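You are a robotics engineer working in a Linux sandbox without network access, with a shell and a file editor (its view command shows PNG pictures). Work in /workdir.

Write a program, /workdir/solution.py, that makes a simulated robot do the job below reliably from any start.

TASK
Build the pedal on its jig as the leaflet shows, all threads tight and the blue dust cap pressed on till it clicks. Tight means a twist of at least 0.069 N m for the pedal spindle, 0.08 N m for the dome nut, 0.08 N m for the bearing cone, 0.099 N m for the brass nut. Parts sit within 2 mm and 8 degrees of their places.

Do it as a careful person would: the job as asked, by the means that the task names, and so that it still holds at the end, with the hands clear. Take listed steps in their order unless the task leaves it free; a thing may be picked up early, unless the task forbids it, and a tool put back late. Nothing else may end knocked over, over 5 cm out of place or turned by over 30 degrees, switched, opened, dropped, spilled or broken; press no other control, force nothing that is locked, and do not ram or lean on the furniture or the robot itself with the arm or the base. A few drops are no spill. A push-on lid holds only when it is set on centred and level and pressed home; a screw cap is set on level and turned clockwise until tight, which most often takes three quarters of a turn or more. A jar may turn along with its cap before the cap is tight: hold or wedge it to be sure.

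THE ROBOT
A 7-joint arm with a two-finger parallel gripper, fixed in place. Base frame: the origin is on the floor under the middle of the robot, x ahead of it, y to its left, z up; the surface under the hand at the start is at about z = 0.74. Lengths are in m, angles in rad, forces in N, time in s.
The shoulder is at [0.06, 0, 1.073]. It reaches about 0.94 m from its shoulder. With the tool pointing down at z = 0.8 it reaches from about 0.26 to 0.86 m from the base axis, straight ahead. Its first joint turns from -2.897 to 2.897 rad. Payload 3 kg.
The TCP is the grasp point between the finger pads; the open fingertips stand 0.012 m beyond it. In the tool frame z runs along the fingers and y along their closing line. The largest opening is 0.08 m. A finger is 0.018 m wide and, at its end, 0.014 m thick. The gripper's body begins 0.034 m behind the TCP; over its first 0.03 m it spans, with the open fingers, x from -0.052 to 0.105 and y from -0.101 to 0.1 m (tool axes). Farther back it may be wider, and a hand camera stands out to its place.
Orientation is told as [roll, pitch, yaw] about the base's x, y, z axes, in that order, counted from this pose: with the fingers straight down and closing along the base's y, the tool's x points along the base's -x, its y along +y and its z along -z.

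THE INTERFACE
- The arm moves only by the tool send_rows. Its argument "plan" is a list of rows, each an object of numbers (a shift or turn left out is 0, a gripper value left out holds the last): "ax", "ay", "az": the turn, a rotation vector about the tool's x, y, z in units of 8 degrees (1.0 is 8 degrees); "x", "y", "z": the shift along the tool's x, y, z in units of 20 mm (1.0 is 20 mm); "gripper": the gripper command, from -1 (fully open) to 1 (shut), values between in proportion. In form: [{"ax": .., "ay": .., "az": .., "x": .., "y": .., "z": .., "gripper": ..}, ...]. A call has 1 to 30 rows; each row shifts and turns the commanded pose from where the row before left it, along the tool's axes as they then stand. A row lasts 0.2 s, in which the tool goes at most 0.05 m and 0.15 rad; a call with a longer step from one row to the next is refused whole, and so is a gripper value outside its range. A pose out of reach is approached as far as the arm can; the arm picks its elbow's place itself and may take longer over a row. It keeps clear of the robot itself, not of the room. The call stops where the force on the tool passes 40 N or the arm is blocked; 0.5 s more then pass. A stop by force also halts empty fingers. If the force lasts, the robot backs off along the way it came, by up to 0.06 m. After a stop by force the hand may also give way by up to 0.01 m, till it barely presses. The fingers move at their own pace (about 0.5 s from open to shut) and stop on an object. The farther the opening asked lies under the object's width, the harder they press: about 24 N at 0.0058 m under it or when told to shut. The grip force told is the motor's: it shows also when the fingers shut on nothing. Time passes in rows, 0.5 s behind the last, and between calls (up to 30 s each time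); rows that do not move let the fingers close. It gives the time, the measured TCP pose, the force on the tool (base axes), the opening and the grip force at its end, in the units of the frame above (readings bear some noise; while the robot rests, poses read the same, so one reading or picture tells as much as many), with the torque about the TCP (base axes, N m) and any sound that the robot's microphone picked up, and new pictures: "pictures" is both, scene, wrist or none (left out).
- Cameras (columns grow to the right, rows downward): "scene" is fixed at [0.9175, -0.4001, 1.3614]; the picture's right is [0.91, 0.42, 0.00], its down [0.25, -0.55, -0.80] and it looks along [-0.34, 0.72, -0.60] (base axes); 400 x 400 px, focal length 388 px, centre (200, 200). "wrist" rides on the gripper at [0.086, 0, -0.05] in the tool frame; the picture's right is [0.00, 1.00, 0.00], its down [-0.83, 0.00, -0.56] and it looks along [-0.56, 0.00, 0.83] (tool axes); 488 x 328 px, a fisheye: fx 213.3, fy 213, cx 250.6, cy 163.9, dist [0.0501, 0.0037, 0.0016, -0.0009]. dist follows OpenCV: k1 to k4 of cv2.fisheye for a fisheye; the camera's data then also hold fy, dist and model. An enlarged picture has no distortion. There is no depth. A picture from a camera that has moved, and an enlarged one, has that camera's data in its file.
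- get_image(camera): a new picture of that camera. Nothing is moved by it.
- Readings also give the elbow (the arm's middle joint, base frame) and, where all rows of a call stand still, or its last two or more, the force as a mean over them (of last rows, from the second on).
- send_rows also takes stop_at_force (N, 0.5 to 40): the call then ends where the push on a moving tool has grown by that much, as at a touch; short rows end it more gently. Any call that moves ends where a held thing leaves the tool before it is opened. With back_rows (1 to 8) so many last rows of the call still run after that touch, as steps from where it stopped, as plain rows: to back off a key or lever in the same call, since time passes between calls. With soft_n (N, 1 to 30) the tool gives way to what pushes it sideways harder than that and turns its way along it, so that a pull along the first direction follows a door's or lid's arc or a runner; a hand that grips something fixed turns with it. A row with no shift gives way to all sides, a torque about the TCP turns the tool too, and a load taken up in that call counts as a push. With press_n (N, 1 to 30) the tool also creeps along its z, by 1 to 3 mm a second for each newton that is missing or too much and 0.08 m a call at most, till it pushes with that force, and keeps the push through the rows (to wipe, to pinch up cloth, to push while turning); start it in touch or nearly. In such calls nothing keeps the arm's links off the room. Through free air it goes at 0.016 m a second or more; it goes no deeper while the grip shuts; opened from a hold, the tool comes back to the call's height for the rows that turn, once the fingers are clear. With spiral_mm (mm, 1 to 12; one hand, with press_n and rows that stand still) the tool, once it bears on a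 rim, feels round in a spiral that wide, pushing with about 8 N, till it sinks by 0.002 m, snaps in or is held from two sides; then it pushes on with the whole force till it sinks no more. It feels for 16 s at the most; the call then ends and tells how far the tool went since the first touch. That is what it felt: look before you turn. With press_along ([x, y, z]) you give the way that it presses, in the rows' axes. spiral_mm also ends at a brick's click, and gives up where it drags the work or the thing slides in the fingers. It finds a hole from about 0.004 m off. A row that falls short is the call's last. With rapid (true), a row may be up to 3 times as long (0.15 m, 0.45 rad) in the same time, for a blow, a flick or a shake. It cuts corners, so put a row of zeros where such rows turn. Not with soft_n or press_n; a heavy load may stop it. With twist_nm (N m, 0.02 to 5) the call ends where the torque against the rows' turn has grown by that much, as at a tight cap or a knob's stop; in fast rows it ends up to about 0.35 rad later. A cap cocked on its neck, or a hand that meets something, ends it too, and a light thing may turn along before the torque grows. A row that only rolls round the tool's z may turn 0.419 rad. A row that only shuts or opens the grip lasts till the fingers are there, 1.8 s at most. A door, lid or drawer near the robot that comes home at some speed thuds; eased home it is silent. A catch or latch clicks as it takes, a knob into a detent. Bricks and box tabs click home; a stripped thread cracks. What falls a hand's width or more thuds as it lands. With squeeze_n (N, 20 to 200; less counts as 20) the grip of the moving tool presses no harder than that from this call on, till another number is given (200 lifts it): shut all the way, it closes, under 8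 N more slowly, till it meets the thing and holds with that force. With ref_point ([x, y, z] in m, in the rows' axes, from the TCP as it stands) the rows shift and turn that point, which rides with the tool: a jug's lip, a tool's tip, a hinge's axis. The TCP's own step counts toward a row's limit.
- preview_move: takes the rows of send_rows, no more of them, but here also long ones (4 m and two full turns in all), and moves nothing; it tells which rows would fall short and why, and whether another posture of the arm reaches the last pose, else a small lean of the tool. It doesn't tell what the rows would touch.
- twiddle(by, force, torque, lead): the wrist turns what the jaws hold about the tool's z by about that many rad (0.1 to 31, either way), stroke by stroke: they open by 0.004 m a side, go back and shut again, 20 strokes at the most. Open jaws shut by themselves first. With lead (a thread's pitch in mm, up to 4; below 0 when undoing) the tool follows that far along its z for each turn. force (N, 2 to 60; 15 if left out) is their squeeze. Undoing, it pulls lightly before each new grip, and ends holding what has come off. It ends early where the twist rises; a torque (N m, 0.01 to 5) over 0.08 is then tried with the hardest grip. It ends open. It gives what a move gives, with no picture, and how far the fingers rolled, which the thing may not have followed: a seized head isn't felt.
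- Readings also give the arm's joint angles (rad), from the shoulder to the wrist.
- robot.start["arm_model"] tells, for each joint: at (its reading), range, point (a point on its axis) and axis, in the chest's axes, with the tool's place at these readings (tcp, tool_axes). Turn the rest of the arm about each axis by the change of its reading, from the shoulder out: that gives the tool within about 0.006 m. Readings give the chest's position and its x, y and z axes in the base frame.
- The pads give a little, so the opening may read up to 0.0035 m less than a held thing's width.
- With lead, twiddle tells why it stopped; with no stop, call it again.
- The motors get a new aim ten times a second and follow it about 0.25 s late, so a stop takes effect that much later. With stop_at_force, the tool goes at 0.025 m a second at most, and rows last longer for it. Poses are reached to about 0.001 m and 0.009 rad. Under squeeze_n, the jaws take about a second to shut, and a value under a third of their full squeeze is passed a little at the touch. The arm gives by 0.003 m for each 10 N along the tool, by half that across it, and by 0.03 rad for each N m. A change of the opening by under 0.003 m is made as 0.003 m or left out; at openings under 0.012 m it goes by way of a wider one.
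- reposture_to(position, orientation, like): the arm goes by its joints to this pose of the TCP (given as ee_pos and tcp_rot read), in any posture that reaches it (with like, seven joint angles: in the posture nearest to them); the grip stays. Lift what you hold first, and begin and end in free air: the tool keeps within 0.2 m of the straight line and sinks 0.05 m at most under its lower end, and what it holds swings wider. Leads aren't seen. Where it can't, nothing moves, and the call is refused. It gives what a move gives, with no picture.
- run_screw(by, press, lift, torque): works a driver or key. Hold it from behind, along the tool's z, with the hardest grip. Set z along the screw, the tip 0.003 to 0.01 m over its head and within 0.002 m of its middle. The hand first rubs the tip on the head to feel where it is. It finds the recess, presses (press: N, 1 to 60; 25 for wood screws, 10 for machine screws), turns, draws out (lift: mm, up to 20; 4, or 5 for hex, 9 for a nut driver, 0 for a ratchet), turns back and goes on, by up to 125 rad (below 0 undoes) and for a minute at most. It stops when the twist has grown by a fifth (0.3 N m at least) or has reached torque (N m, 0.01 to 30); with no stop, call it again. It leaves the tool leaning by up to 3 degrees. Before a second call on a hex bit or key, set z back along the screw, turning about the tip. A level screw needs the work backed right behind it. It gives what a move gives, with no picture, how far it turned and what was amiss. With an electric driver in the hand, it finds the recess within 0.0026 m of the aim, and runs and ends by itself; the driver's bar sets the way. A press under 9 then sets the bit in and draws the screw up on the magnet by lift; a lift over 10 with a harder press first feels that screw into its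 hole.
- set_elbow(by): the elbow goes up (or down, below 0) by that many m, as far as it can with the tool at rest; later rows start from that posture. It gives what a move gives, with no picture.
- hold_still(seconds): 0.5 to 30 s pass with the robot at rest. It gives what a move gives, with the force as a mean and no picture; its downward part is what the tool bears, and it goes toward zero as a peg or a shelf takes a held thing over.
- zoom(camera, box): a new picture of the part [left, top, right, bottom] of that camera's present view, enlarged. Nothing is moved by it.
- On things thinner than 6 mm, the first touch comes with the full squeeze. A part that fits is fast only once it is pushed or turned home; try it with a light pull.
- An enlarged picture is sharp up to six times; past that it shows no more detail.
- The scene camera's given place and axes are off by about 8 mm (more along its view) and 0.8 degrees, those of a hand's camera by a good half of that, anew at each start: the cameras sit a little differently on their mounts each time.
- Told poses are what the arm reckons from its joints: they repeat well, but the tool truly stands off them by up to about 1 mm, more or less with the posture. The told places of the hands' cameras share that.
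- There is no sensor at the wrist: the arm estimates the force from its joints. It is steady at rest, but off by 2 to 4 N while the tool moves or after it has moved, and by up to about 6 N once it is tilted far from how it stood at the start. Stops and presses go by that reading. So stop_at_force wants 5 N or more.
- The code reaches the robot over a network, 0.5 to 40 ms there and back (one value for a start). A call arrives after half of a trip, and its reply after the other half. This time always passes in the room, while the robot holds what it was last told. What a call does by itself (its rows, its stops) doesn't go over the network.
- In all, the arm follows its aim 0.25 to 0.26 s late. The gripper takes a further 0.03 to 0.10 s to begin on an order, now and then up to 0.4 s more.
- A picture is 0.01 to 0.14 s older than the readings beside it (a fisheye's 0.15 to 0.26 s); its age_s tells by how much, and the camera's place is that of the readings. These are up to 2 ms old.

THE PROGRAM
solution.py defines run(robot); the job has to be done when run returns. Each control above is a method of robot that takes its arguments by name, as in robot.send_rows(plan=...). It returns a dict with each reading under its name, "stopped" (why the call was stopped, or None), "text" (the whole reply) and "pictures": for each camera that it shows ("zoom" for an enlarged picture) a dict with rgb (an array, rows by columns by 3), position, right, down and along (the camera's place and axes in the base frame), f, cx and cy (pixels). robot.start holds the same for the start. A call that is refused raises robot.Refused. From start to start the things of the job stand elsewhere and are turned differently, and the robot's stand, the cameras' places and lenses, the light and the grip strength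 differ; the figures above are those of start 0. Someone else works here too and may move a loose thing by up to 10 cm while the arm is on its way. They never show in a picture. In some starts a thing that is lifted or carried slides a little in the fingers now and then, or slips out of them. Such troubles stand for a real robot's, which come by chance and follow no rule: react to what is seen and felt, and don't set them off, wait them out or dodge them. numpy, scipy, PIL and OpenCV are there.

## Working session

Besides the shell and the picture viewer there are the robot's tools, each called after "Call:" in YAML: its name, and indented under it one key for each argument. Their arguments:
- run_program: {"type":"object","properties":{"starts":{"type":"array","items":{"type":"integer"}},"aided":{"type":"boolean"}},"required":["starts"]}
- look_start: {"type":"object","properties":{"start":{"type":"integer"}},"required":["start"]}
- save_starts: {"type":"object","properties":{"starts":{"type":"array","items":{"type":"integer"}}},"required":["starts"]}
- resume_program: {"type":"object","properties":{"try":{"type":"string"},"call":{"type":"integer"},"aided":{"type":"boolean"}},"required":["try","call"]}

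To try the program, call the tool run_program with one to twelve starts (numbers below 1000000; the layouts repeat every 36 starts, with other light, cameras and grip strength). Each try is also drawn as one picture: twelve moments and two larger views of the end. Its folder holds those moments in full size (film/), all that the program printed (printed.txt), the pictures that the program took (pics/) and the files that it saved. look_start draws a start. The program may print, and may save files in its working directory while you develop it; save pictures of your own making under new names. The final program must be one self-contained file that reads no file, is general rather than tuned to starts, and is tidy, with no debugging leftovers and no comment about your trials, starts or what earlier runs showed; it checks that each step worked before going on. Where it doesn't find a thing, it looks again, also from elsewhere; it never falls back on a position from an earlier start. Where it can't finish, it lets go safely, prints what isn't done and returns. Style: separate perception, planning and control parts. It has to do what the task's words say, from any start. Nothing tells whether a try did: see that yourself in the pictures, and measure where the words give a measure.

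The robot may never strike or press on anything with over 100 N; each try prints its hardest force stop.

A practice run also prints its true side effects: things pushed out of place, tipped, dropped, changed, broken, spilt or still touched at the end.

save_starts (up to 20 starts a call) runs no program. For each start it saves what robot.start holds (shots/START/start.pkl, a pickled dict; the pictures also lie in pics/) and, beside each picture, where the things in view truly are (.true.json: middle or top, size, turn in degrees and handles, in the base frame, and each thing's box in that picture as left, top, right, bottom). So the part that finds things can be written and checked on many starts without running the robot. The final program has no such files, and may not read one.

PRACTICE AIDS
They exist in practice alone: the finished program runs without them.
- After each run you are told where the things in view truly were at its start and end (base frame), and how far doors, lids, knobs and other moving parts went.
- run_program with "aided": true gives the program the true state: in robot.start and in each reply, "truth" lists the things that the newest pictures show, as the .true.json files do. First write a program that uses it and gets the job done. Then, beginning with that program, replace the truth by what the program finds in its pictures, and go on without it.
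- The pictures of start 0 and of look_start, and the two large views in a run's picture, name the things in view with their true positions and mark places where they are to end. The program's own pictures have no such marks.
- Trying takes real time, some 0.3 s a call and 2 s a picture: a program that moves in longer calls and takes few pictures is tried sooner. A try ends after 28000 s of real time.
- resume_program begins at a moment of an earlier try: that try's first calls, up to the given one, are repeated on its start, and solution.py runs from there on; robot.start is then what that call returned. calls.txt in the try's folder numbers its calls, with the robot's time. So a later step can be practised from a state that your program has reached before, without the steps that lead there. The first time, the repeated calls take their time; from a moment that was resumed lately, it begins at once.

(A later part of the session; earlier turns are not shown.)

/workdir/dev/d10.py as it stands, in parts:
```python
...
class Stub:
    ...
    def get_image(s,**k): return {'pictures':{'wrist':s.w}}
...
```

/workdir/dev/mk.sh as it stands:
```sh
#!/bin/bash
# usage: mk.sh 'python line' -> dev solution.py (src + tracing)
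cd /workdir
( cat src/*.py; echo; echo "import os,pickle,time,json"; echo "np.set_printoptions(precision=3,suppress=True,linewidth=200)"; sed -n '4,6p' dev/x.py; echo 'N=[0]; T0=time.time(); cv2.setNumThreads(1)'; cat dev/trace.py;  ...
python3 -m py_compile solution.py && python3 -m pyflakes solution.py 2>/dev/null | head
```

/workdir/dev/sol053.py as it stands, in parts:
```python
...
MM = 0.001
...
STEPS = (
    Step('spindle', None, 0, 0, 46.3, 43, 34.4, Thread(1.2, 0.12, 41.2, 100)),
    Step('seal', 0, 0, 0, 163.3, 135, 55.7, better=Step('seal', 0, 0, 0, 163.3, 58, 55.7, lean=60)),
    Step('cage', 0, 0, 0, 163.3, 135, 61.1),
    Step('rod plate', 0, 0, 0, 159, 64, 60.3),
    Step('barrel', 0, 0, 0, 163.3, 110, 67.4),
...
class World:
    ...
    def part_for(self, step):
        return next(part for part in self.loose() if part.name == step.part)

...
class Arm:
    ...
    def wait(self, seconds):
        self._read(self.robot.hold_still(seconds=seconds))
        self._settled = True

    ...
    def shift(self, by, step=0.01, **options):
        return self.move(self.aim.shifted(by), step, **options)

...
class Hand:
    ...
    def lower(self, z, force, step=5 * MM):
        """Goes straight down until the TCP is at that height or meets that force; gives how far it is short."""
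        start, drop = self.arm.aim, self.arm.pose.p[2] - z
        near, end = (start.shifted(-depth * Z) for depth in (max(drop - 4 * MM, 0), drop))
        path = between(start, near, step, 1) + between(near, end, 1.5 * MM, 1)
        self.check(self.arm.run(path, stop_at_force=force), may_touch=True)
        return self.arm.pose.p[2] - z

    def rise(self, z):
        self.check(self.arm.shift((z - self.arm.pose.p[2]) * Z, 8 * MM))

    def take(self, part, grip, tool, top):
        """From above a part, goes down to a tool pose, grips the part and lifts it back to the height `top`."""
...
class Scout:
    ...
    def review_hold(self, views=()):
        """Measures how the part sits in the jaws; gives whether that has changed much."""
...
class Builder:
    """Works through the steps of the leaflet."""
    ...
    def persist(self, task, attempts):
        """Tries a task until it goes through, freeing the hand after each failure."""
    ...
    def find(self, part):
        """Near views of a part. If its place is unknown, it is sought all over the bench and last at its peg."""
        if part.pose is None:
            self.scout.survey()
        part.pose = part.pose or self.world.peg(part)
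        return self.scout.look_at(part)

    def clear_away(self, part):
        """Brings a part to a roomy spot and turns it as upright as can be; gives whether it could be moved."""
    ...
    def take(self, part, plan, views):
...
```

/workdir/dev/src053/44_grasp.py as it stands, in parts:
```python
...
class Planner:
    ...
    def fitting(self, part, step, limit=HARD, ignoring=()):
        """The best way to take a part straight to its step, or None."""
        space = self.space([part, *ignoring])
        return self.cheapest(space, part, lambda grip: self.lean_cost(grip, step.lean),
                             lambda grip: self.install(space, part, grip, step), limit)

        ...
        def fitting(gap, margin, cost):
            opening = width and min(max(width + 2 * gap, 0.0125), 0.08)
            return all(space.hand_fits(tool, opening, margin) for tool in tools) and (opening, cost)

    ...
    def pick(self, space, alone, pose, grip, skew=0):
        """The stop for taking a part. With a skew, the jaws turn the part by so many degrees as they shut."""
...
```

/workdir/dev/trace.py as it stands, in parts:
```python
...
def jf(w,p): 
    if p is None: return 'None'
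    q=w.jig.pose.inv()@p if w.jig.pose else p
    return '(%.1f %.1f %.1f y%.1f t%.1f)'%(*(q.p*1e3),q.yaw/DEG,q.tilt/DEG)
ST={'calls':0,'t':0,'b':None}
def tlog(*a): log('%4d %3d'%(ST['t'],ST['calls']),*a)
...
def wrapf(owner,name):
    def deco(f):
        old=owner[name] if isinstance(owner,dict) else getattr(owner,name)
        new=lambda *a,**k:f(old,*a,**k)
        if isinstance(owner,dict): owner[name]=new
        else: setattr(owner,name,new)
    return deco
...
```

```bash
cd /workdir; cat > dev/t40.txt <<'E'
def TR(s,name):
    t=s.arm.robot.get_image(camera='wrist').get('truth') or []
    t=t['things'] if isinstance(t,dict) and 'things' in t else t
    return [(x['centre'],x['yaw'],x.get('size')) for x in t if name in x['name']]
@wrapf(Arm,'twiddle')
def _(old,s,**k):
    k['force']=60; r=old(s,**k); tlog('   truth',TR(ST['b'],'spindle')); return r
@wrapf(Hand,'stroke')
def _(old,s,*a):
    old(s,*a); tlog('   stroke truth',TR(ST['b'],'spindle'))
def build(s):
    s.persist(s.scout.first_survey,4)
    s.persist(functools.partial(s.perform,STEPS[0]),3)
    arm,hand,w=s.arm,s.hand,s.world; part=w.part_for(STEPS[1])
    s.persist(lambda:s.clear_away(part),2)
    g=arm.grip; hand.holds=lambda *a:True
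    for sq in (4,8,6,10,4,8):
        def grip(o,**k):
            if k: o=0.0282-sq*MM
            g(o,**k); tlog('   grip asked %.1f o%.1f F%.2f'%(o*1e3,arm.opening*1e3,arm.squeeze),jf(w,arm.pose))
        arm.grip=grip
        try:
            tlog('=== squash',sq)
            views=s.find(part); plan=s.planner.fitting(part,STEPS[1]); s.take(part,plan,views)
            tlog('   up o%.1f F%.2f'%(arm.opening*1e3,arm.squeeze),TR(s,'seal'))
            arm.shift(0.06*Z,0.035); f=[arm.squeeze]; arm.shift(-0.06*Z,0.035); f+=[arm.squeeze]; arm.wait(3)
            t=TR(s,'seal'); tlog('   moved o%.1f F%.2f'%(arm.opening*1e3,arm.squeeze),f,t)
            s.scout.review_hold()
            hand.lower(plan.pick.tool.p[2]+0.5*MM,6); hand.part=None; part.pose=plan.pose; g(0.04); hand.rise(arm.pose.p[2]+0.03)
        except Trouble: hand.part=None; g(0.05)
    raise SystemExit
Builder.build=build
E
dev/mk.sh "$(cat dev/t40.txt)"; grep -h -A12 "== STEP 16" runs/052_start*/log.txt | grep took; sed -n 300,513p src/44_grasp.py
```

```text
1762 982  took o29.9/31.0 F18 off [-0.4  0.  -0.2]
1659 905  took o30.3/31.0 F18 off [0.5 0.  0.6]
1505 800  took o30.4/31.0 F18 off [1.1 0.  0.2]
1453 779  took o30.0/31.0 F18 off [0.3 0.  0.7]
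1659 877  took o30.1/31.0 F20 off [0.4 0.  0.1]
1544 836  took o30.8/31.0 F17 off [0.1 0.  0.1]
1560 862  took o30.6/31.0 F20 off [0.2 0.  0.3]
1887 1025  took o30.1/31.0 F18 off [-0.   0.   0.6]
1887 999  took o30.6/31.0 F19 off [0.3 0.  0.4]
1773 940  took o30.0/31.0 F19 off [-0.4  0.   0.6]
1683 893  took o30.8/31.0 F18 off [-0.1  0.  -0. ]
1738 969  took o30.3/31.0 F18 off [0.1 0.  0.2]
        tool = self.world.seat(step, step.thread.bites) @ grip.hold.inv()
        for extra, middles, sweep in ((0, (0, 180), SWEEP), (1, (90, 270), SWEEP), (2, (45, 135, 225, 315), SWEEP),
                                      (EASY, range(0, 360, 30), SWEEP / 3)):
            stop = self.stroke(space, step, tool, grip.width, middles, sweep)
            if stop:
                stop.cost += extra + self.lean_cost(grip, step.lean)
                return stop
        return None

    def screwing(self, space, step):
        """The stop from which the later strokes on a thread begin, at their lowest."""
        tool = Pose(self.world.seat(step, step.thread.level(step.seat)).p, tool_axes(0))
        return self.stroke(space, step, tool, KINDS[step.part].pinches[0][1] * MM, (0, 180))

    def stroke(self, space, step, tool, width, middles, sweep=SWEEP):
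        """The best stop for a stroke about the thread's axis that is centred on one of the headings."""
        axis, found = self.world.seat(step).p, []
        for middle in middles:
            start = tool.turned((self.world.jig.pose.yaw + middle * DEG + sweep / 2 - facing(tool)) * Z, axis)
            turned = [start.turned(-share * sweep * Z, axis) for share in QUARTERS]
            found.append(self.stop(space, start, (step.entry + HOVER - step.thread.bites) * MM, width, 0, turned))
        return cheapest_stop(found)

    def pressing(self, space, step):
        """The stop at which the shut fingertips rest on top of a part that is in its seat."""
        top = self.world.seat(step).p + (KINDS[step.part].shape.high[2] + TIPS) * Z
        found = [self.stop(space, Pose(top, tool_axes(yaw * DEG)), 0.02, 0, 0) for yaw in range(0, 360, 45)]
        return cheapest_stop(found)

    def squaring(self, space, step):
        """The stop at which the jaws can shut on the outer half of a block, under the cup plate."""
        seat = self.world.nominal(step)
        pads = Pose(np.array([11, 0, 56]) * MM)
        tools = [seat @ pads.turned(lean * DEG * Y) @ Pose(R=tool_axes(yaw)) @ Pose(-5 * MM * Z)
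                 for yaw in (0, math.pi) for lean in (0, 10, 20)]
        return cheapest_stop([self.stop(space, tool, 0.04, 0.04, self.pick_cost(lean_of(tool), 0)) for tool in tools])

    @staticmethod
    @functools.cache
    def landing(grip, kind):
        """The cost, the tool's axes and the TCP's height for setting a part down as upright as can be."""
        size = kind.shape.high - kind.shape.low
        flat = size[2] < 0.1 * size[0]
        leans, axes = stances(70 if flat else 55, 22 if flat and abs(grip.hold.R[1, 2]) > 0.9 else 0)
        ups = axes[:, 2]
        resting = -(ups @ grip.hold(kind.shape.hull).T).min(1)
        lowest = np.minimum((ups @ HAND.hull.T).min(1) - 3 * MM, (ups @ FINGERS[1].hull.T).min(1) - 1.2 * MM)
        drops = np.maximum(-lowest - resting, 0)
        best = math.inf, None, 0
        for i in np.flatnonzero(drops <= (3.5 * MM if size[2] < 0.035 else 0)):
            up = ups[i] @ grip.hold.R
            rest = kind.nearest_rest(up)
            topple, on_end = math.acos(min(1, rest @ up)) / DEG, abs(rest[2]) > 0.9
            stays = topple < (6 if on_end and size[2] > 0.035 else 72 if flat else 26)
            stays = stays and not (on_end and kind.slender)
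            tilt = 1 - (abs(rest[2]) if kind.reversible else rest[2])
            cost = 100 * (not stays) + 17 * tilt + 0.15 * topple + 0.5 * drops[i] / MM + (leans[i] / (30 * DEG)) ** 2
            best = min(best, (cost, axes[i], resting[i] + drops[i]), key=rating)
        return best

    def spots(self, part, space):
        """Bare places on the table within easy reach, roomiest first."""
        world, points = self.world, self.world.jig.pose(0.02 * lattice(19, 15, 0))

        def distance(others):
            return cKDTree(np.reshape(others, (-1, 3))[:, :2]).query(points[:, :2])[0]

        edge = np.array([world.edge_distance(point) for point in points])
        gap = distance(space.cloud) - part.shape.radius / 2
        tall = distance(space.cloud[space.heights > world.level + 0.04])
        reach, from_jig = distance(self.kinematics.shoulder), distance(world.jig.pose.p)
        merit = np.minimum(gap, 0.05) + 0.5 * np.minimum(tall, 0.11) + 0.4 * np.minimum(edge, 0.09) - 0.03 * from_jig \
            - 0.4 * np.maximum(np.abs(reach - 0.57) - 0.1, 0)
        if part.shape.high[2] > 0.04:
            merit += 0.5 * np.minimum(distance([other.centre for other in world.strays() if other is not part]), 0.13)
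        if part.pose is not None and part.uprightness(part.pose) > 0.9:
            merit[distance(part.centre) < 0.05] -= 0.1
        merit[(edge < 0.045) | (gap < 0.02) | (from_jig < 0.1) | (reach > 0.76)] = -np.inf
        found = []
        while len(found) < 6 and merit.max() > -np.inf:
            found.append(points[merit.argmax()])
            merit[np.linalg.norm(points - found[-1], axis=1) < 0.045] = -np.inf
        return found

    def set_downs(self, space, part, grip, spots):
        """The stops at which the hand can leave a part on the table, spot by spot, the better ones first."""
        cost, axes, height = self.landing(grip, part.kind)
        for rank, spot in enumerate(spots if cost < math.inf else []):
            found = []
            for yaw in heading(spot - self.kinematics.shoulder) + np.arange(-180, 180, 30) * DEG:
                tool = Pose(spot + (height + 0.3 * MM) * Z, rot(yaw * Z) @ axes)
                tool = tool.shifted((spot - (tool @ grip.hold)(part.shape.centre)) * [1, 1, 0])
                found.append(self.stop(space, tool, 0.02, grip.width, cost + 0.3 * rank))
            yield from sorted(filter(None, found), key=lambda stop: stop.cost)

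    def refuge(self, part, grip, peg):
        """A stop at which a held part goes back into the pose that it had on its peg, or else onto a bare spot."""
        space = self.space()
        stops = [self.stop(space, peg @ turn @ grip.hold.inv(), 0.04, grip.width, 0) for turn in part.kind.turns if peg]
        return cheapest_stop(stops) or next(self.set_downs(space, part, grip, self.spots(part, space)), None)

    def slides(self, space, part, means):
        """Straight slides that free a part, the cheapest first: the cost, a pose of what moves it, and the shift.

        `means` gives, for a shift, the costs and poses of the ways in which the part could be moved by that.
        """
        floor, brink, found = self.world.floor(part.centre), min(self.world.edge_distance(part.centre), 0.05), []
        for angle in np.arange(0, 360, 10) * DEG:
            for length in np.arange(5, 75, 5) * MM:
                shift = length * along(angle)
                end = part.pose.shifted(shift)
                lifted = (end.shifted(height * MM * Z) for height in (1.5, 3.5, 5.5))
                ways = not any(space.touches(part.shape, pose, 0, -DECK) for pose in lifted) and means(shift)
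                if not ways or self.world.edge_distance(part.centre + shift) < brink:
                    break
                if np.ptp(self.world.floor(end(part.shape.centre) + 4 * MM * lattice(1, 1, 0))) < MM:
                    fall = max(floor - np.percentile(self.world.floor(end(part.shape.core)), 80), 0)
                    dearer = self.prospect(space, part, end.shifted(-fall * Z), 500)
                    if dearer < HARD:
                        found += [(cost + dearer + 20 * length + 4 * (fall > MM), pose, shift) for cost, pose in ways]
                    if dearer < 3:
                        break
        return sorted(found, key=rating)

    def sweep(self, part, paddle):
        """The best way to take a reflector and push a small part with it to where the jaws can reach that."""
        space, blade, turns = self.space([part, paddle]), paddle.shape, paddle.kind.turns
        height = self.world.floor(part.centre) + 1.5 * MM

        def blades(shift):
            way, length = unit(shift), np.linalg.norm(shift) + BLADE_GAP
            rear = ((part.pose(part.shape.hull) - part.centre) @ way).min() - BLADE_GAP - blade.high[0]
            behind = upright([*(part.centre + rear * way)[:2], height], heading(way))
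            starts = [(abs(off) / 2, behind @ Pose(off * MM * Y)) for off in (0, 2, -2, 4, -4)]
            return [(cost, start) for cost, start in starts if not any(
                space.touches(blade, start.shifted(share * length * way), MM, 0) for share in steps(length, 4 * MM))]

        def push(grip, cost, start, shift):
            tool, stroke = start @ grip.hold.inv(), shift + BLADE_GAP * unit(shift)
            return self.stop(space, tool, 0.025, grip.width, cost, [tool.shifted(share * stroke) for share in QUARTERS])

        def place(grip):
            stops = (push(grip, cost, start @ turn, shift) for cost, start, shift in slides for turn in turns)
            return cheapest_stop(itertools.islice(filter(None, stops), 4))

        slides = self.slides(space, part, blades)
        return self.cheapest(self.space([paddle]), paddle, lambda grip: slides[0][0], place, UTMOST) if slides else None

    def drag(self, part):
        """The best stop from which the shut fingertips can draw a low part along to where the jaws can reach it."""
        if np.ptp(part.pose(part.shape.hull)[:, 2]) > 0.02:
            return None
        space = self.space([part])
        presses = [(cost, tool) for cost, tool in sorted(self.presses(part), key=rating)
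                   if self.kinematics.within_reach(tool) and self.room(space, shaft(tool), 0)]

        def fingers(shift):
            free = ((cost, tool) for cost, tool in presses
                    if all(space.hand_fits(tool.shifted(share * shift), 0) for share in QUARTERS[::-1]))
            return list(itertools.islice(free, 8))

        stops = (self.stop(space, tool, 0.02, 0, cost, [tool.shifted(share * shift) for share in QUARTERS])
                 for cost, tool, shift in self.slides(space, part, fingers)
                 if self.room(space, shaft(tool.shifted(shift)), 0))
        return cheapest_stop(itertools.islice(filter(None, stops), 40))

    def presses(self, part):
        """The costs and poses with which the shut fingertips rest on top of a part."""
        alone, skin = Space(self.world, self.kinematics, [(part.shape, part.pose)]), part.pose(part.shape.skin)
        size = part.shape.high - part.shape.low
        length = part.pose.R[:, size.argmax()] * (size.max() - 8 * MM)
        for share in steps(np.linalg.norm(length), 0.015) - 0.5:
            spot = part.centre + share * length
            top = skin[np.argmax(skin[:, 2] - 0.3 * np.linalg.norm((skin - spot)[:, :2], axis=1))]
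            for yaw, lean, aside in itertools.product(range(0, 360, 15), (0, 15, -15, 30, -30, -45), (0, 1, -1)):
                R = tool_axes(yaw * DEG, lean * DEG)
                tool = Pose(top - R @ [8.4 * MM * np.sign(-R[2, 0].round(3)), 0.01 * aside, TIPS], R)
                if alone.hand_fits(tool.shifted(MM * Z), 0, 0.1 * MM):
                    yield 2 * abs(share) + 2 * abs(aside) + self.pick_cost(abs(lean) * DEG, 0), tool

    def station(self, space, eye, yaw, lean=0.0):
        """A tool pose and posture with the camera at a point, or as little nearer the robot as need be."""
        R = tool_axes(yaw, lean)
        inward = unit((self.kinematics.shoulder - eye) * [1, 1, 0])
        for shift in (0, 0.03, 0.06, -0.03, 0.1, -0.06, 0.15, -0.1, 0.2, -0.15, -0.2, -0.26):
            tool = Pose(eye + shift * inward - R @ CAMERA_MOUNT.p, R)
            joints = space.posture(tool) if space.hand_fits(tool, 0.08, 12 * MM) else None
            if joints is not None:
                return tool, joints
        return None

    def viewpoint(self, space, points, joints, other_eyes=()):
        """A tool pose and posture for a clear, near look at the points, from another side than the other eyes."""
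        centre, top = points.mean(0), points[:, 2].max()
        offsets, heights = ((0.01, 0), (0.06, 0), (0.06, 20), (0, -15)), (0.035, 0.07, 0.11, 0.16, 0.22)
        options = []
        for yaw, (back, lean), height in itertools.product(np.arange(0, 360, 20) * DEG, offsets, heights):
            tool = Pose([*(centre - back * along(yaw))[:2], top + height], tool_axes(yaw, lean * DEG))
            sight = (tool @ CAMERA_MOUNT).p - centre
            cost = 14 * np.linalg.norm(sight) + abs(lean) / 40 + 3 * max(0, 0.6 - unit(sight)[2])
            for other_eye in other_eyes:
                apart = math.acos(np.clip(unit(sight) @ unit(other_eye - centre), -1, 1))
                cost += 5 * max(0, 0.75 - apart) + 0.3 * apart
            options.append((cost, tool))
        best = math.inf, None
        for cost, tool in sorted(options, key=rating):
            way_down = (space.hand_fits(tool.shifted(height * Z), 0.08, 10 * MM) for height in (0, 0.03, 0.06))
            if cost < best[0] and self.kinematics.within_reach(tool) and all(way_down):
                cost += 5 * self.shade(space, tool, points) + self.doubt(tool)
                posture = space.posture(tool) if cost < best[0] else None
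                if posture is not None and not space.traps(tool, posture):
                    cost += 0.15 * abs(posture - joints).max() + strain(posture)
                    best = min(best, (cost, (tool, posture)), key=rating)
        return best[1]
```

Call:
run_program:
  starts: [374,367,343]
  aided: true

```text
start 374: the program ran to its end; ended at 519 s after 378 calls; force stops 0; side effects: none; picture: runs/054_start374/film.png
truly, at the start (base frame, m): red seal ring middle [0.378, 0.442, 0.766], turned -75.0 degrees; ball cage middle [0.394, 0.384, 0.764], turned -75.0 degrees; ball cage middle [0.409, 0.326, 0.764], turned -75.0 degrees; rod plate middle [0.516, 0.544, 0.783], turned -139.0 degrees; pedal barrel middle [0.574, 0.39, 0.785], turned -75.0 degrees; rubber block middle [0.692, 0.375, 0.775], turned -21.0 degrees; amber reflector middle [0.729, 0.197, 0.779], turned -45.0 degrees; rubber block middle [0.726, -0.061, 0.775], turned -59.0 degrees; amber reflector middle [0.77, 0.156, 0.779], turned -45.0 degrees; cup plate middle [0.444, 0.397, 0.767], turned -75.0 degrees; cone washer middle [0.728, 0.113, 0.763], turned -45.0 degrees; pedal spindle middle [0.552, 0.472, 0.816], turned -75.0 degrees; dome nut middle [0.918, 0.182, 0.746], turned -104.0 degrees; bearing cone middle [0.687, 0.154, 0.766], turned -45.0 degrees; brass nut middle [0.769, 0.072, 0.763], turned -45.0 degrees; blue dust cap middle [0.605, 0.245, 0.754], turned -3.0 degrees
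truly, at the end (base frame, m): red seal ring middle [0.551, 0.205, 0.742], turned -157.0 degrees; ball cage middle [0.394, 0.384, 0.764], turned -75.0 degrees; ball cage middle [0.409, 0.325, 0.764], turned -75.0 degrees; rod plate middle [0.516, 0.544, 0.783], turned -139.0 degrees; pedal barrel middle [0.574, 0.39, 0.785], turned -75.0 degrees; rubber block middle [0.692, 0.375, 0.775], turned -21.0 degrees; amber reflector middle [0.729, 0.197, 0.779], turned -45.0 degrees; rubber block middle [0.726, -0.061, 0.775], turned -59.0 degrees; amber reflector middle [0.77, 0.156, 0.779], turned -45.0 degrees; cup plate middle [0.444, 0.397, 0.767], turned -75.0 degrees; cone washer middle [0.728, 0.113, 0.763], turned -45.0 degrees; pedal spindle middle [0.647, 0.279, 0.839], turned 27.0 degrees; dome nut middle [0.918, 0.182, 0.746], turned -104.0 degrees; dome nut middle [0.746, 0.334, 0.746], turned -140.0 degrees; bearing cone middle [0.687, 0.154, 0.766], turned -45.0 degrees; brass nut middle [0.769, 0.072, 0.763], turned -45.0 degrees

start 367: the program ran to its end; ended at 494 s after 309 calls; force stops 1, the hardest at 40 N; side effects: none; picture: runs/054_start367/film.png
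truly, at the start (base frame, m): red seal ring middle [0.809, 0.336, 0.766], turned 180.0 degrees; ball cage middle [0.749, 0.336, 0.764], turned 180.0 degrees; ball cage middle [0.689, 0.337, 0.764], turned 180.0 degrees; rod plate middle [0.87, 0.178, 0.784], turned -55.0 degrees; pedal barrel middle [0.709, 0.161, 0.785], turned 180.0 degrees; rubber block middle [0.493, 0.371, 0.775], turned -127.0 degrees; amber reflector middle [0.416, 0.245, 0.779], turned -179.0 degrees; rubber block middle [0.382, -0.015, 0.775], turned -64.0 degrees; amber reflector middle [0.358, 0.244, 0.779], turned -179.0 degrees; cup plate middle [0.749, 0.284, 0.767], turned 180.0 degrees; cone washer middle [0.357, 0.304, 0.763], turned -179.0 degrees; pedal spindle middle [0.794, 0.16, 0.816], turned 180.0 degrees; dome nut middle [0.518, 0.25, 0.756], turned -70.0 degrees; dome nut middle [0.276, 0.224, 0.756], turned -61.0 degrees; bearing cone middle [0.415, 0.305, 0.766], turned -179.0 degrees; brass nut middle [0.299, 0.303, 0.763], turned -179.0 degrees
truly, at the end (base frame, m): red seal ring middle [0.6, 0.347, 0.742], turned -178.0 degrees; ball cage middle [0.749, 0.336, 0.764], turned 180.0 degrees; ball cage middle [0.689, 0.337, 0.764], turned 180.0 degrees; rod plate middle [0.87, 0.178, 0.784], turned -55.0 degrees; pedal barrel middle [0.709, 0.161, 0.785], turned 180.0 degrees; rubber block middle [0.493, 0.371, 0.775], turned -127.0 degrees; cup plate middle [0.749, 0.284, 0.767], turned 180.0 degrees; cone washer middle [0.357, 0.304, 0.763], turned -179.0 degrees; pedal spindle middle [0.54, 0.245, 0.839], turned 179.0 degrees; bearing cone middle [0.415, 0.305, 0.766], turned -179.0 degrees; brass nut middle [0.299, 0.303, 0.763], turned -179.0 degrees;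 blue dust cap middle [0.554, 0.399, 0.754], turned -106.0 degrees; steel parts board middle [0.749, 0.242, 0.754], turned 180.0 degrees; rubber parts board middle [0.357, 0.264, 0.753], turned -179.0 degrees; pedal leaflet middle [0.644, 0.004, 0.873], turned -180.0 degrees; folded yellow t-shirt middle [1.045, 0.28, 0.771], turned -179.0 degrees

start 343: the program ran to its end; ended at 492 s after 326 calls; force stops 1, the hardest at 61 N; side effects: none; picture: runs/054_start343/film.png
truly, at the start (base frame, m): red seal ring middle [0.311, 0.481, 0.766], turned -45.0 degrees; ball cage middle [0.354, 0.439, 0.764], turned -45.0 degrees; ball cage middle [0.396, 0.396, 0.764], turned -45.0 degrees; rod plate middle [0.507, 0.325, 0.785], turned -143.0 degrees; pedal barrel middle [0.507, 0.535, 0.785], turned -45.0 degrees; rubber block middle [0.574, 0.252, 0.775], turned -36.0 degrees; amber reflector middle [0.672, 0.242, 0.779], turned -45.0 degrees; rubber block middle [0.623, 0.485, 0.775], turned -142.0 degrees; amber reflector middle [0.713, 0.201, 0.779], turned -45.0 degrees; cup plate middle [0.391, 0.476, 0.767], turned -45.0 degrees; cone washer middle [0.671, 0.158, 0.763], turned -45.0 degrees; pedal spindle middle [0.447, 0.595, 0.816], turned -45.0 degrees; dome nut middle [0.796, 0.177, 0.756], turned 71.0 degrees; dome nut middle [0.606, 0.063, 0.746], turned 91.0 degrees; bearing cone middle [0.629, 0.199, 0.766], turned -45.0 degrees; brass nut middle [0.712, 0.118, 0.763], turned -45.0 degrees
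truly, at the end (base frame, m): red seal ring middle [0.24, 0.429, 0.742], turned -74.0 degrees; ball cage middle [0.354, 0.439, 0.764], turned -45.0 degrees; ball cage middle [0.396, 0.396, 0.764], turned -45.0 degrees; rod plate middle [0.507, 0.325, 0.785], turned -143.0 degrees; pedal barrel middle [0.507, 0.535, 0.785], turned -45.0 degrees; rubber block middle [0.574, 0.252, 0.775], turned -36.0 degrees; amber reflector middle [0.672, 0.242, 0.779], turned -45.0 degrees; rubber block middle [0.623, 0.485, 0.775], turned -142.0 degrees; amber reflector middle [0.713, 0.201, 0.779], turned -45.0 degrees; cup plate middle [0.391, 0.476, 0.767], turned -45.0 degrees; cone washer middle [0.671, 0.158, 0.763], turned -45.0 degrees; pedal spindle middle [0.576, 0.35, 0.839], turned 41.0 degrees; dome nut middle [0.796, 0.177, 0.756], turned 71.0 degrees; dome nut middle [0.606, 0.063, 0.746], turned 91.0 degrees; bearing cone middle [0.629, 0.199, 0.766], turned -45.0 degrees; brass nut middle [0.712, 0.118, 0.763], turned -45.0 degrees
```

```bash
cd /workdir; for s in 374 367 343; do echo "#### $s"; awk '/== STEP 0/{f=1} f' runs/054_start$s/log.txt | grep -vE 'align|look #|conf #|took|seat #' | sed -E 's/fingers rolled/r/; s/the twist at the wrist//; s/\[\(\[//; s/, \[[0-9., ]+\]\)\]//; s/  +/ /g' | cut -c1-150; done
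```

```text
#### 374
 40 54 == STEP 0 spindle real 65 cpu 28
 65 57 plan fitting spindle c1.1 w11 pad[0 4] pick f134 l0 o21 > f-125 l0 z41 o21 0.5s
 89 73 hold #4 s0.63 d [ 0.19 -0.12 0.33] [ 0.2 -0.4 0. ] o10.6
 94 76 * send_rows z142.3 F [1.5, -0.2, -0.9] o10.6 stopped in row 6: TOUCH
 94 76 lower short 3.0 [1.5, -0.2, -0.9] [ 0.02 0.59 0.48 1.82 -0.37 0.81 -2.64]
 97 77 release (0.1 -0.2 41.1 y-145.2 t0.3)
 111 85 line #6 spindle s0.74 (0.0 0.1 41.0 y0.0 t0.0) exp 40.8 0.5s
 129 94 stroke truth 0.647, 0.279, 0.845], 164.0
 133 96 stroke truth 0.647, 0.279, 0.845], 54.0
 136 98 stroke truth 0.647, 0.279, 0.845], -56.0
 140 100 stroke truth 0.647, 0.279, 0.844], -166.0
 144 102 stroke truth 0.647, 0.279, 0.844], 83.0
 148 104 stroke truth 0.647, 0.279, 0.843], -27.0
 151 106 stroke truth 0.647, 0.279, 0.843], -136.0
 155 108 stroke truth 0.647, 0.279, 0.843], 113.0
 159 110 stroke truth 0.647, 0.279, 0.842], 2.0
 160 112 line #7 spindle s0.59 (-0.1 -0.1 37.4 y0.0 t0.1) exp 37.4 0.2s
 165 115 stroke truth 0.647, 0.279, 0.842], -108.0
 169 117 stroke truth 0.647, 0.279, 0.841], 142.0
 172 119 stroke truth 0.647, 0.279, 0.841], 31.0
 176 121 stroke truth 0.647, 0.279, 0.841], -80.0
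 180 123 stroke truth 0.647, 0.279, 0.84], 170.0
 181 125 line #8 spindle s0.57 (-0.0 -0.2 35.5 y0.0 t0.2) exp 35.4 0.2s
 189 127 * twiddle z135.4 F [-0.3, -0.1, -1.3] o18.5 r: 1.92 | strokes: 2
 189 128 truth 0.647, 0.279, 0.84], 60.0
 199 130 * twiddle z135.4 F [1.0, -0.6, -1.7] o18.5 r: 1.92 | strokes: 2
 199 131 truth 0.647, 0.279, 0.84], -50.0
 209 133 * twiddle z135.0 F [0.0, 0.0, -1.2] o18.5 r: 1.92 | strokes: 2
 209 134 truth 0.647, 0.279, 0.839], -159.0
 220 136 * twiddle z135.4 F [0.5, 0.6, -1.8] o18.5 r: 1.92 | strokes: 2
 220 137 truth 0.647, 0.279, 0.839], 91.0
 237 139 * twiddle z133.6 F [0.5, 0.6, -1.3] o18.9 r: 1.117 | strokes: 3 | stopped: rose to the torque asked for
 237 140 truth 0.647, 0.279, 0.839], 27.0
 250 147 line #9 spindle s0.71 (0.1 -0.1 33.8 y-0.0 t0.1) exp 34.4 0.4s
 254 150 plan transfer seal c3.4 w28 pad[0 8] pick f150 l0 o38 > f100 l0 z3 o38 1.9s
 275 165 * send_rows z33.7 F [0.3, 0.4, -1.2] o24.4 stopped in row 15: the held thing left the tool; the commanded pose is now the measured one
 275 165 TROUBLE the seal slipped out of the jaws o24.4 F0.1
 286 189 survey #12 2.0s seal (-41.1 -118.8 0.1 y45.1 t0.6); rod plate (-280.2 94.8 -0.3 y85.9 t0.4); cap (-6.4 -52.8 -0.0 y45.2 t2.7); block (292.8 -
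 296 192 plan transfer seal c3.1 w28 pad[ 0 10] pick f119 l0 o38 > f93 l0 z0 o38 0.5s
 316 206 hold #15 s0.22 d [-5. 0. -9.1] [ 0.2 26.7 -0.2] o24.0
 319 210 hold #16 s0.21 d [14.51 -0.04 15.2 ] [-0.2 1.7 0.1] o24.0
 324 214 hold #17 s0.24 d [-0.2 -0.08 -0.29] [ 0.9 0.2 -0.6] o24.0
 331 220 release (-41.0 -119.8 0.7 y160.7 t3.7)
 340 228 === squash 4
 349 231 plan fitting seal c4.9 w28 pad[ 0 10] pick f119 l0 o38 > f-180 l0 z123 o38 0.6s
 365 241 grip asked 24.2 o16.5 F5.90 (-31.6 -125.4 13.8 y-59.9 t180.0)
 366 243 up o24.6 F0.00 0.536, 0.213, 0.742], -152.0
 371 247 moved o24.6 F0.00 [0.2, 0.1] 0.536, 0.213, 0.742], -152.0
 371 248 hold #22 s0.83 d [-0.8 0.13 19.04] [ 0. -0.1 0. ] o24.6
 374 249 * send_rows z16.1 F [0.6, 1.1, -0.7] o24.6 stopped in row 7: TOUCH
 374 249 lower short 2.3 [0.6, 1.1, -0.7] [ 0.53 0.55 -0.09 2.28 0.14 0.33 -1. ]
 377 251 === squash 8
 379 254 plan fitting seal c4.9 w28 pad[ 0 10] pick f120 l0 o38 > f-180 l0 z123 o38 0.6s
 396 268 grip asked 20.2 o20.7 F1.70 (-31.8 -126.2 14.1 y-60.0 t179.7)
 397 270 up o20.7 F1.60 0.535, 0.211, 0.761], -149.0
 402 274 moved o20.7 F2.40 [1.5, 2.2] 0.535, 0.211, 0.761], -149.0
 402 275 hold #25 s0.29 d [-0.18 0.13 -0.27] [-0.3 -0.2 0. ] o20.7
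 406 278 === squash 6
 409 281 plan fitting seal c4.9 w28 pad[ 0 10] pick f119 l0 o38 > f-180 l0 z123 o38 0.5s
 424 294 grip asked 22.2 o22.0 F1.40 (-29.6 -128.0 13.8 y-60.0 t179.7)
 425 296 up o22.0 F1.90 0.536, 0.211, 0.762], -150.0
 431 300 moved o22.0 F1.20 [1.4, 1.6] 0.536, 0.211, 0.762], -150.0
 431 301 hold #28 s0.49 d [-14.35 -0.03 9.88] [ 0.3 -7.2 0. ] o22.0
 435 304 === squash 10
 437 307 plan fitting seal c4.9 w28 pad[ 0 10] pick f134 l0 o38 > f-180 l0 z123 o38 0.5s
 453 321 grip asked 18.2 o18.5 F3.20 (-30.0 -127.3 13.2 y-45.1 t179.7)
 454 323 up o18.5 F2.90 0.536, 0.211, 0.762], -149.0
 460 327 moved o18.5 F3.00 [3.0, 3.6] 0.535, 0.211, 0.762], -149.0
 460 328 hold #31 s0.36 d [0.08 0.02 0.14] [-0.3 0.2 -0. ] o18.5
 464 331 === squash 4
 468 334 plan fitting seal c4.9 w28 pad[ 0 10] pick f120 l0 o38 > f-180 l0 z123 o38 0.5s
 480 344 grip asked 24.2 o24.2 F0.50 (-29.8 -128.0 13.6 y-60.1 t179.6)
 481 346 up o24.2 F1.00 0.536, 0.21, 0.762], -151.0
 486 350 moved o24.0 F0.70 [1.1, 0.6] 0.535, 0.211, 0.762], -151.0
 486 351 hold #34 s0.70 d [-12.54 0.1 8.55] [-0.4 -9.5 -0.1] o24.0
 491 354 === squash 8
 493 357 plan fitting seal c4.9 w28 pad[ 0 10] pick f120 l0 o38 > f-180 l0 z123 o38 0.6s
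 507 368 grip asked 20.2 o19.8 F0.00 (-29.6 -127.5 12.6 y-60.2 t179.5)
 508 370 up o19.8 F0.10 0.538, 0.208, 0.754], -128.0
 513 374 moved o19.8 F0.10 [0.1, 0.1] 0.55, 0.205, 0.742], -157.0
 513 375 hold #37 s0.09 d [ 0.47 -0.03 0.69] [-0. -0. -0.] o19.8
 516 376 * send_rows z15.8 F [2.2, -0.4, -1.2] o19.8 stopped in row 7: TOUCH
 516 376 lower short 2.0 [2.2, -0.4, -1.2] [ 0.5 0.54 -0.07 2.28 0.1 0.31 -0.95]
 518 378 END real 425 cpu 57 rss 293
#### 367
 61 59 == STEP 0 spindle real 73 cpu 27
 87 62 plan fitting spindle c1.1 w11 pad[0 4] pick f-120 l0 o21 > f-125 l0 z41 o21 0.6s
 109 77 hold #4 s0.69 d [ 0.08 -0.08 0.1 ] [ 0.3 -0.4 0. ] o10.5
 114 80 * send_rows z142.1 F [0.1, -1.1, 2.1] o10.5 stopped in row 7: TOUCH
 114 80 lower short 2.7 [0.1, -1.1, 2.1] [ 0.95 0.3 -0.47 2.25 0.23 0.64 -0.65]
 117 81 release (0.1 0.5 41.1 y-145.4 t0.2)
 132 91 line #6 spindle s0.78 (-0.1 -0.2 41.3 y-0.0 t0.1) exp 40.8 0.4s
 146 99 stroke truth 0.54, 0.245, 0.845], -40.0
 150 101 stroke truth 0.54, 0.245, 0.845], -150.0
 154 103 stroke truth 0.54, 0.245, 0.845], 99.0
 157 105 stroke truth 0.54, 0.245, 0.844], -10.0
 161 107 stroke truth 0.54, 0.245, 0.844], -121.0
 164 109 stroke truth 0.54, 0.245, 0.843], 129.0
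 168 111 stroke truth 0.54, 0.245, 0.843], 19.0
 172 113 stroke truth 0.54, 0.245, 0.843], -91.0
 175 115 stroke truth 0.54, 0.245, 0.842], 159.0
 176 117 line #7 spindle s0.69 (-0.1 -0.1 37.6 y-0.0 t0.1) exp 37.7 0.2s
 181 120 stroke truth 0.54, 0.245, 0.842], 48.0
 184 122 stroke truth 0.54, 0.245, 0.841], -62.0
 188 124 stroke truth 0.54, 0.245, 0.841], -172.0
 192 126 stroke truth 0.54, 0.245, 0.841], 77.0
 195 128 stroke truth 0.54, 0.245, 0.84], -33.0
 196 130 line #8 spindle s0.65 (0.0 -0.3 35.9 y0.1 t0.2) exp 35.6 0.2s
 201 133 stroke truth 0.54, 0.245, 0.84], -143.0
 202 135 line #9 spindle s0.68 (-0.1 -0.2 35.4 y-0.0 t0.1) exp 35.5 0.2s
 210 137 * twiddle z133.8 F [-1.3, 0.0, 1.0] o18.9 r: 1.92 | strokes: 2
 210 138 truth 0.54, 0.245, 0.84], 106.0
 220 140 * twiddle z135.0 F [-0.3, -2.0, -0.3] o18.5 r: 1.92 | strokes: 2
 220 141 truth 0.54, 0.245, 0.839], -4.0
 231 143 * twiddle z134.8 F [0.2, -1.3, 2.2] o18.5 r: 1.92 | strokes: 2
 231 144 truth 0.54, 0.245, 0.839], -112.0
 248 146 * twiddle z134.6 F [-0.1, 0.3, 1.1] o18.5 r: 1.117 | strokes: 3 | stopped: rose to the torque asked for
 248 147 truth 0.54, 0.245, 0.839], 179.0
 260 154 line #10 spindle s0.76 (0.0 -0.1 34.1 y-0.1 t0.1) exp 34.4 0.4s
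 264 157 plan transfer seal c4.0 w28 pad[0 8] pick f-150 l10 o38 > f-147 l0 z3 o38 2.0s
 289 171 hold #13 s0.86 d [-0.11 -0.01 -0.16] [ 0.1 -0. -0. ] o27.5
 293 174 release (-59.6 -100.5 2.8 y-57.5 t9.8)
 302 179 === squash 4
 304 182 plan fitting seal c4.8 w28 pad[ 0 10] pick f-74 l0 o38 > f-149 l0 z123 o38 2.4s
 321 191 grip asked 24.2 o24.4 F1.20 (-59.5 -100.1 13.2 y105.0 t179.6)
 323 193 up o24.1 F0.10 0.6, 0.346, 0.742], -178.0
 328 197 moved o24.1 F0.10 [0.0, 0.1] 0.6, 0.346, 0.742], -178.0
 328 198 hold #17 s0.86 d [-0.23 -0.06 20.13] [-0.3 0. -0. ] o24.1
 330 199 lower short 1.4 [-0.8, -1.4, 4.8] [ 0.38 0.78 0.19 1.81 -0.26 0.57 -1.1 ]
 332 201 === squash 8
 339 204 plan fitting seal c4.8 w28 pad[ 0 10] pick f-75 l0 o38 > f-149 l0 z123 o38 1.9s
 353 212 grip asked 20.2 o19.3 F2.20 (-60.3 -100.6 13.6 y105.0 t179.8)
 355 214 up o19.3 F3.00 0.6, 0.346, 0.763], -178.0
 360 218 moved o19.3 F3.10 [3.0, 2.7] 0.6, 0.345, 0.762], -178.0
 360 219 hold #20 s0.37 d [-0. 0.09 0.02] [0.3 0.2 0. ] o19.3
 364 222 === squash 6
 371 225 plan fitting seal c4.8 w28 pad[ 0 10] pick f-75 l0 o38 > f-149 l0 z123 o38 1.2s
 385 233 grip asked 22.2 o20.8 F2.20 (-60.4 -100.3 14.0 y105.0 t179.8)
 386 235 up o20.8 F2.00 0.6, 0.346, 0.762], -178.0
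 391 239 moved o20.8 F1.80 [2.0, 1.9] 0.6, 0.346, 0.762], -178.0
 391 240 hold #23 s0.40 d [-0.13 0. -0.15] [0.1 0.3 0. ] o20.8
 396 243 === squash 10
 402 246 plan fitting seal c4.8 w28 pad[ 0 10] pick f-75 l0 o38 > f-149 l0 z123 o38 1.8s
 417 254 grip asked 18.2 o19.3 F2.50 (-60.3 -100.3 13.1 y105.0 t179.9)
 418 256 up o19.3 F2.90 0.6, 0.346, 0.763], -178.0
 423 260 moved o19.3 F3.10 [3.2, 3.3] 0.599, 0.345, 0.763], -178.0
 423 261 hold #26 s0.37 d [0.1 0.01 0.17] [-0. 0.4 -0. ] o19.3
 427 264 === squash 4
 434 267 plan fitting seal c4.8 w28 pad[ 0 10] pick f-75 l0 o38 > f-149 l0 z123 o38 1.6s
 448 275 grip asked 24.2 o22.5 F1.30 (-59.5 -101.4 14.2 y104.8 t179.7)
 449 277 up o25.2 F0.10 0.599, 0.347, 0.742], -178.0
 454 281 moved o25.2 F0.00 [0.0, 0.0] 0.599, 0.347, 0.742], -178.0
 454 282 hold #29 s0.87 d [-0.12 -0.04 19.18] [-0.2 0.4 0. ] o25.2
 457 283 lower short 2.6 [0.0, -2.3, 5.5] [ 0.37 0.78 0.2 1.81 -0.26 0.57 -1.1 ]
 457 284 * send_rows z15.3 F [0.3, -1.3, 1.0] o40.1 stopped in row 1: the force on the tool passed its limit at 40 N (the readings are from after the 
 459 285 === squash 8
 465 288 plan fitting seal c4.8 w28 pad[ 0 10] pick f-75 l0 o38 > f-149 l0 z123 o38 2.2s
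 482 299 grip asked 20.2 o20.8 F2.10 (-60.1 -101.7 13.6 y104.8 t179.7)
 483 301 up o20.8 F1.80 0.6, 0.347, 0.762], -178.0
 489 305 moved o20.8 F2.10 [1.9, 1.9] 0.6, 0.347, 0.762], -178.0
 489 306 hold #32 s0.41 d [-0.12 0.08 -0.15] [0.1 0.2 0. ] o20.8
 493 309 END real 402 cpu 54 rss 281
#### 343
 74 77 == STEP 0 spindle real 101 cpu 44
 96 80 plan fitting spindle c1.1 w11 pad[0 4] pick f149 l0 o21 > f-125 l0 z41 o21 0.5s
 116 93 hold #5 s0.64 d [-0.21 -0.08 -0.37] [-0.1 -0.4 -0. ] o10.2
 123 99 * send_rows z142.5 F [-0.5, 0.6, 3.4] o10.2 stopped in row 6: TOUCH
 123 99 lower short 3.4 [-0.5, 0.6, 3.4] [ 0.45 0.47 0.15 1.94 -0.1 0.73 -2.66]
 127 100 release (-0.2 -0.1 41.3 y-144.9 t0.2)
 140 108 line #7 spindle s0.78 (0.0 -0.0 41.0 y-0.0 t0.0) exp 40.8 0.4s
 158 117 stroke truth 0.576, 0.35, 0.845], 179.0
 162 119 stroke truth 0.576, 0.35, 0.845], 69.0
 166 121 stroke truth 0.576, 0.35, 0.845], -42.0
 170 123 stroke truth 0.576, 0.35, 0.844], -152.0
 174 125 stroke truth 0.576, 0.35, 0.844], 97.0
 178 127 stroke truth 0.576, 0.35, 0.843], -13.0
 182 129 stroke truth 0.576, 0.35, 0.843], -124.0
 186 131 stroke truth 0.576, 0.35, 0.843], 125.0
 190 133 stroke truth 0.576, 0.35, 0.842], 15.0
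 191 135 line #8 spindle s0.63 (-0.1 -0.1 37.4 y-0.1 t0.1) exp 37.4 0.2s
 196 138 stroke truth 0.576, 0.35, 0.842], -96.0
 200 140 stroke truth 0.576, 0.35, 0.841], 155.0
 204 142 stroke truth 0.576, 0.35, 0.841], 45.0
 208 144 stroke truth 0.576, 0.35, 0.841], -65.0
 212 146 stroke truth 0.576, 0.35, 0.84], -177.0
 213 148 line #9 spindle s0.61 (-0.1 -0.0 35.5 y-0.0 t0.1) exp 35.4 0.3s
 220 150 * twiddle z133.5 F [0.7, 1.3, -0.1] o18.9 r: 1.92 | strokes: 2
 220 151 truth 0.576, 0.35, 0.84], 76.0
 231 153 * twiddle z135.7 F [0.9, -0.1, 1.0] o18.9 r: 1.92 | strokes: 2
 231 154 truth 0.576, 0.35, 0.84], -33.0
 241 156 * twiddle z133.4 F [2.0, 1.0, 1.9] o18.9 r: 1.92 | strokes: 2
 241 157 truth 0.576, 0.35, 0.839], -143.0
 251 159 * twiddle z135.0 F [0.4, -1.1, -0.4] o18.3 r: 1.92 | strokes: 2
 251 160 truth 0.576, 0.35, 0.839], 106.0
 268 162 * twiddle z134.8 F [-0.7, -0.3, 1.6] o17.4 r: 1.134 | strokes: 3 | stopped: rose to the torque asked for
 268 163 truth 0.576, 0.35, 0.839], 41.0
 283 170 line #10 spindle s0.72 (0.0 -0.1 34.0 y-0.0 t0.1) exp 34.4 0.4s
 290 176 plan transfer seal c3.4 w28 pad[0 8] pick f150 l0 o38 > f142 l0 z3 o38 1.9s
 306 188 hold #14 s0.79 d [ 0.06 -0.01 0.13] [-0. -0. -0.] o27.3
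 310 191 release (-299.7 -181.1 4.0 y-127.1 t0.1)
 318 196 === squash 4
 321 199 plan fitting seal c4.8 w28 pad[ 0 10] pick f165 l0 o38 > f-180 l0 z123 o38 0.7s
 333 207 grip asked 24.2 o23.7 F0.70 (-299.7 -181.4 14.1 y-15.0 t179.8)
 334 209 up o23.7 F0.90 0.236, 0.434, 0.761], -53.0
 339 213 moved o23.7 F0.90 [0.4, 1.0] 0.236, 0.434, 0.761], -53.0
 339 214 hold #18 s0.69 d [-11. 0.05 7.97] [ 0.3 -6.5 0. ] o23.7
 344 217 === squash 8
 349 220 plan fitting seal c4.8 w28 pad[ 0 10] pick f164 l0 o38 > f-180 l0 z123 o38 0.7s
 361 228 grip asked 20.2 o20.7 F2.10 (-300.2 -182.2 13.3 y-15.0 t179.9)
 362 230 up o20.7 F2.00 0.235, 0.433, 0.762], -54.0
 367 234 moved o20.7 F1.60 [2.1, 2.1] 0.235, 0.433, 0.762], -54.0
 367 235 hold #21 s0.39 d [-0.01 0.07 0.03] [0.3 0.3 0. ] o20.7
 371 238 === squash 6
 376 241 plan fitting seal c4.8 w28 pad[ 0 10] pick f164 l0 o38 > f-180 l0 z123 o38 0.6s
 390 251 grip asked 22.2 o21.6 F1.20 (-299.5 -182.2 13.4 y-15.0 t179.8)
 391 253 up o21.6 F1.30 0.236, 0.433, 0.761], -55.0
 397 257 moved o21.6 F1.40 [2.3, 1.5] 0.235, 0.432, 0.762], -55.0
 397 258 hold #24 s0.34 d [0.2 0.02 0.33] [-0.1 0.4 -0. ] o21.6
 401 261 === squash 10
 406 264 plan fitting seal c4.8 w28 pad[ 0 10] pick f164 l0 o38 > f-180 l0 z123 o38 0.7s
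 424 274 grip asked 18.2 o17.7 F4.10 (-299.3 -182.1 14.2 y-15.2 t179.9)
 425 276 up o17.7 F3.70 0.236, 0.433, 0.761], -57.0
 430 280 moved o17.7 F4.10 [3.4, 4.7] 0.236, 0.433, 0.761], -57.0
 430 281 hold #27 s0.36 d [ 0.11 -0.02 0.16] [-0.1 0.1 -0. ] o17.7
 434 284 === squash 4
 439 287 plan fitting seal c4.8 w28 pad[ 0 10] pick f165 l0 o38 > f-180 l0 z123 o38 0.6s
 451 295 grip asked 24.2 o24.0 F1.20 (-299.0 -181.3 13.2 y-14.9 t179.7)
 453 297 up o23.7 F0.10 0.237, 0.433, 0.742], -60.0
 458 301 moved o23.7 F0.10 [0.0, 0.1] 0.237, 0.433, 0.742], -60.0
 458 302 hold #30 s0.85 d [ 0.14 0.02 19.26] [-0.2 0.2 -0. ] o23.7
 460 303 * send_rows z16.6 F [-0.8, 0.7, 1.4] o23.7 stopped in row 7: the force on the tool passed its limit at 61 N (the readings are from after the 
 460 303 lower short 2.9 [-0.8, 0.7, 1.4] [ 1.12 0.46 0.04 2.46 -0.1 0.22 -0.83]
 463 305 === squash 8
 468 308 plan fitting seal c4.8 w28 pad[ 0 10] pick f165 l0 o38 > f-180 l0 z123 o38 0.7s
 480 316 grip asked 20.2 o20.7 F1.40 (-299.0 -181.4 13.5 y-15.1 t179.8)
 481 318 up o20.7 F2.00 0.237, 0.433, 0.76], -60.0
 487 322 moved o20.1 F0.10 [0.1, 0.0] 0.241, 0.431, 0.742], -73.0
 487 323 hold #33 s0.14 d [-0.02 0.17 -0.04] [ 0.2 0. -0. ] o20.1
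 489 324 lower short 1.6 [2.1, -0.7, 3.1] [ 1.09 0.47 0.07 2.45 -0.14 0.22 -0.8 ]
 491 326 END real 409 cpu 64 rss 382
```

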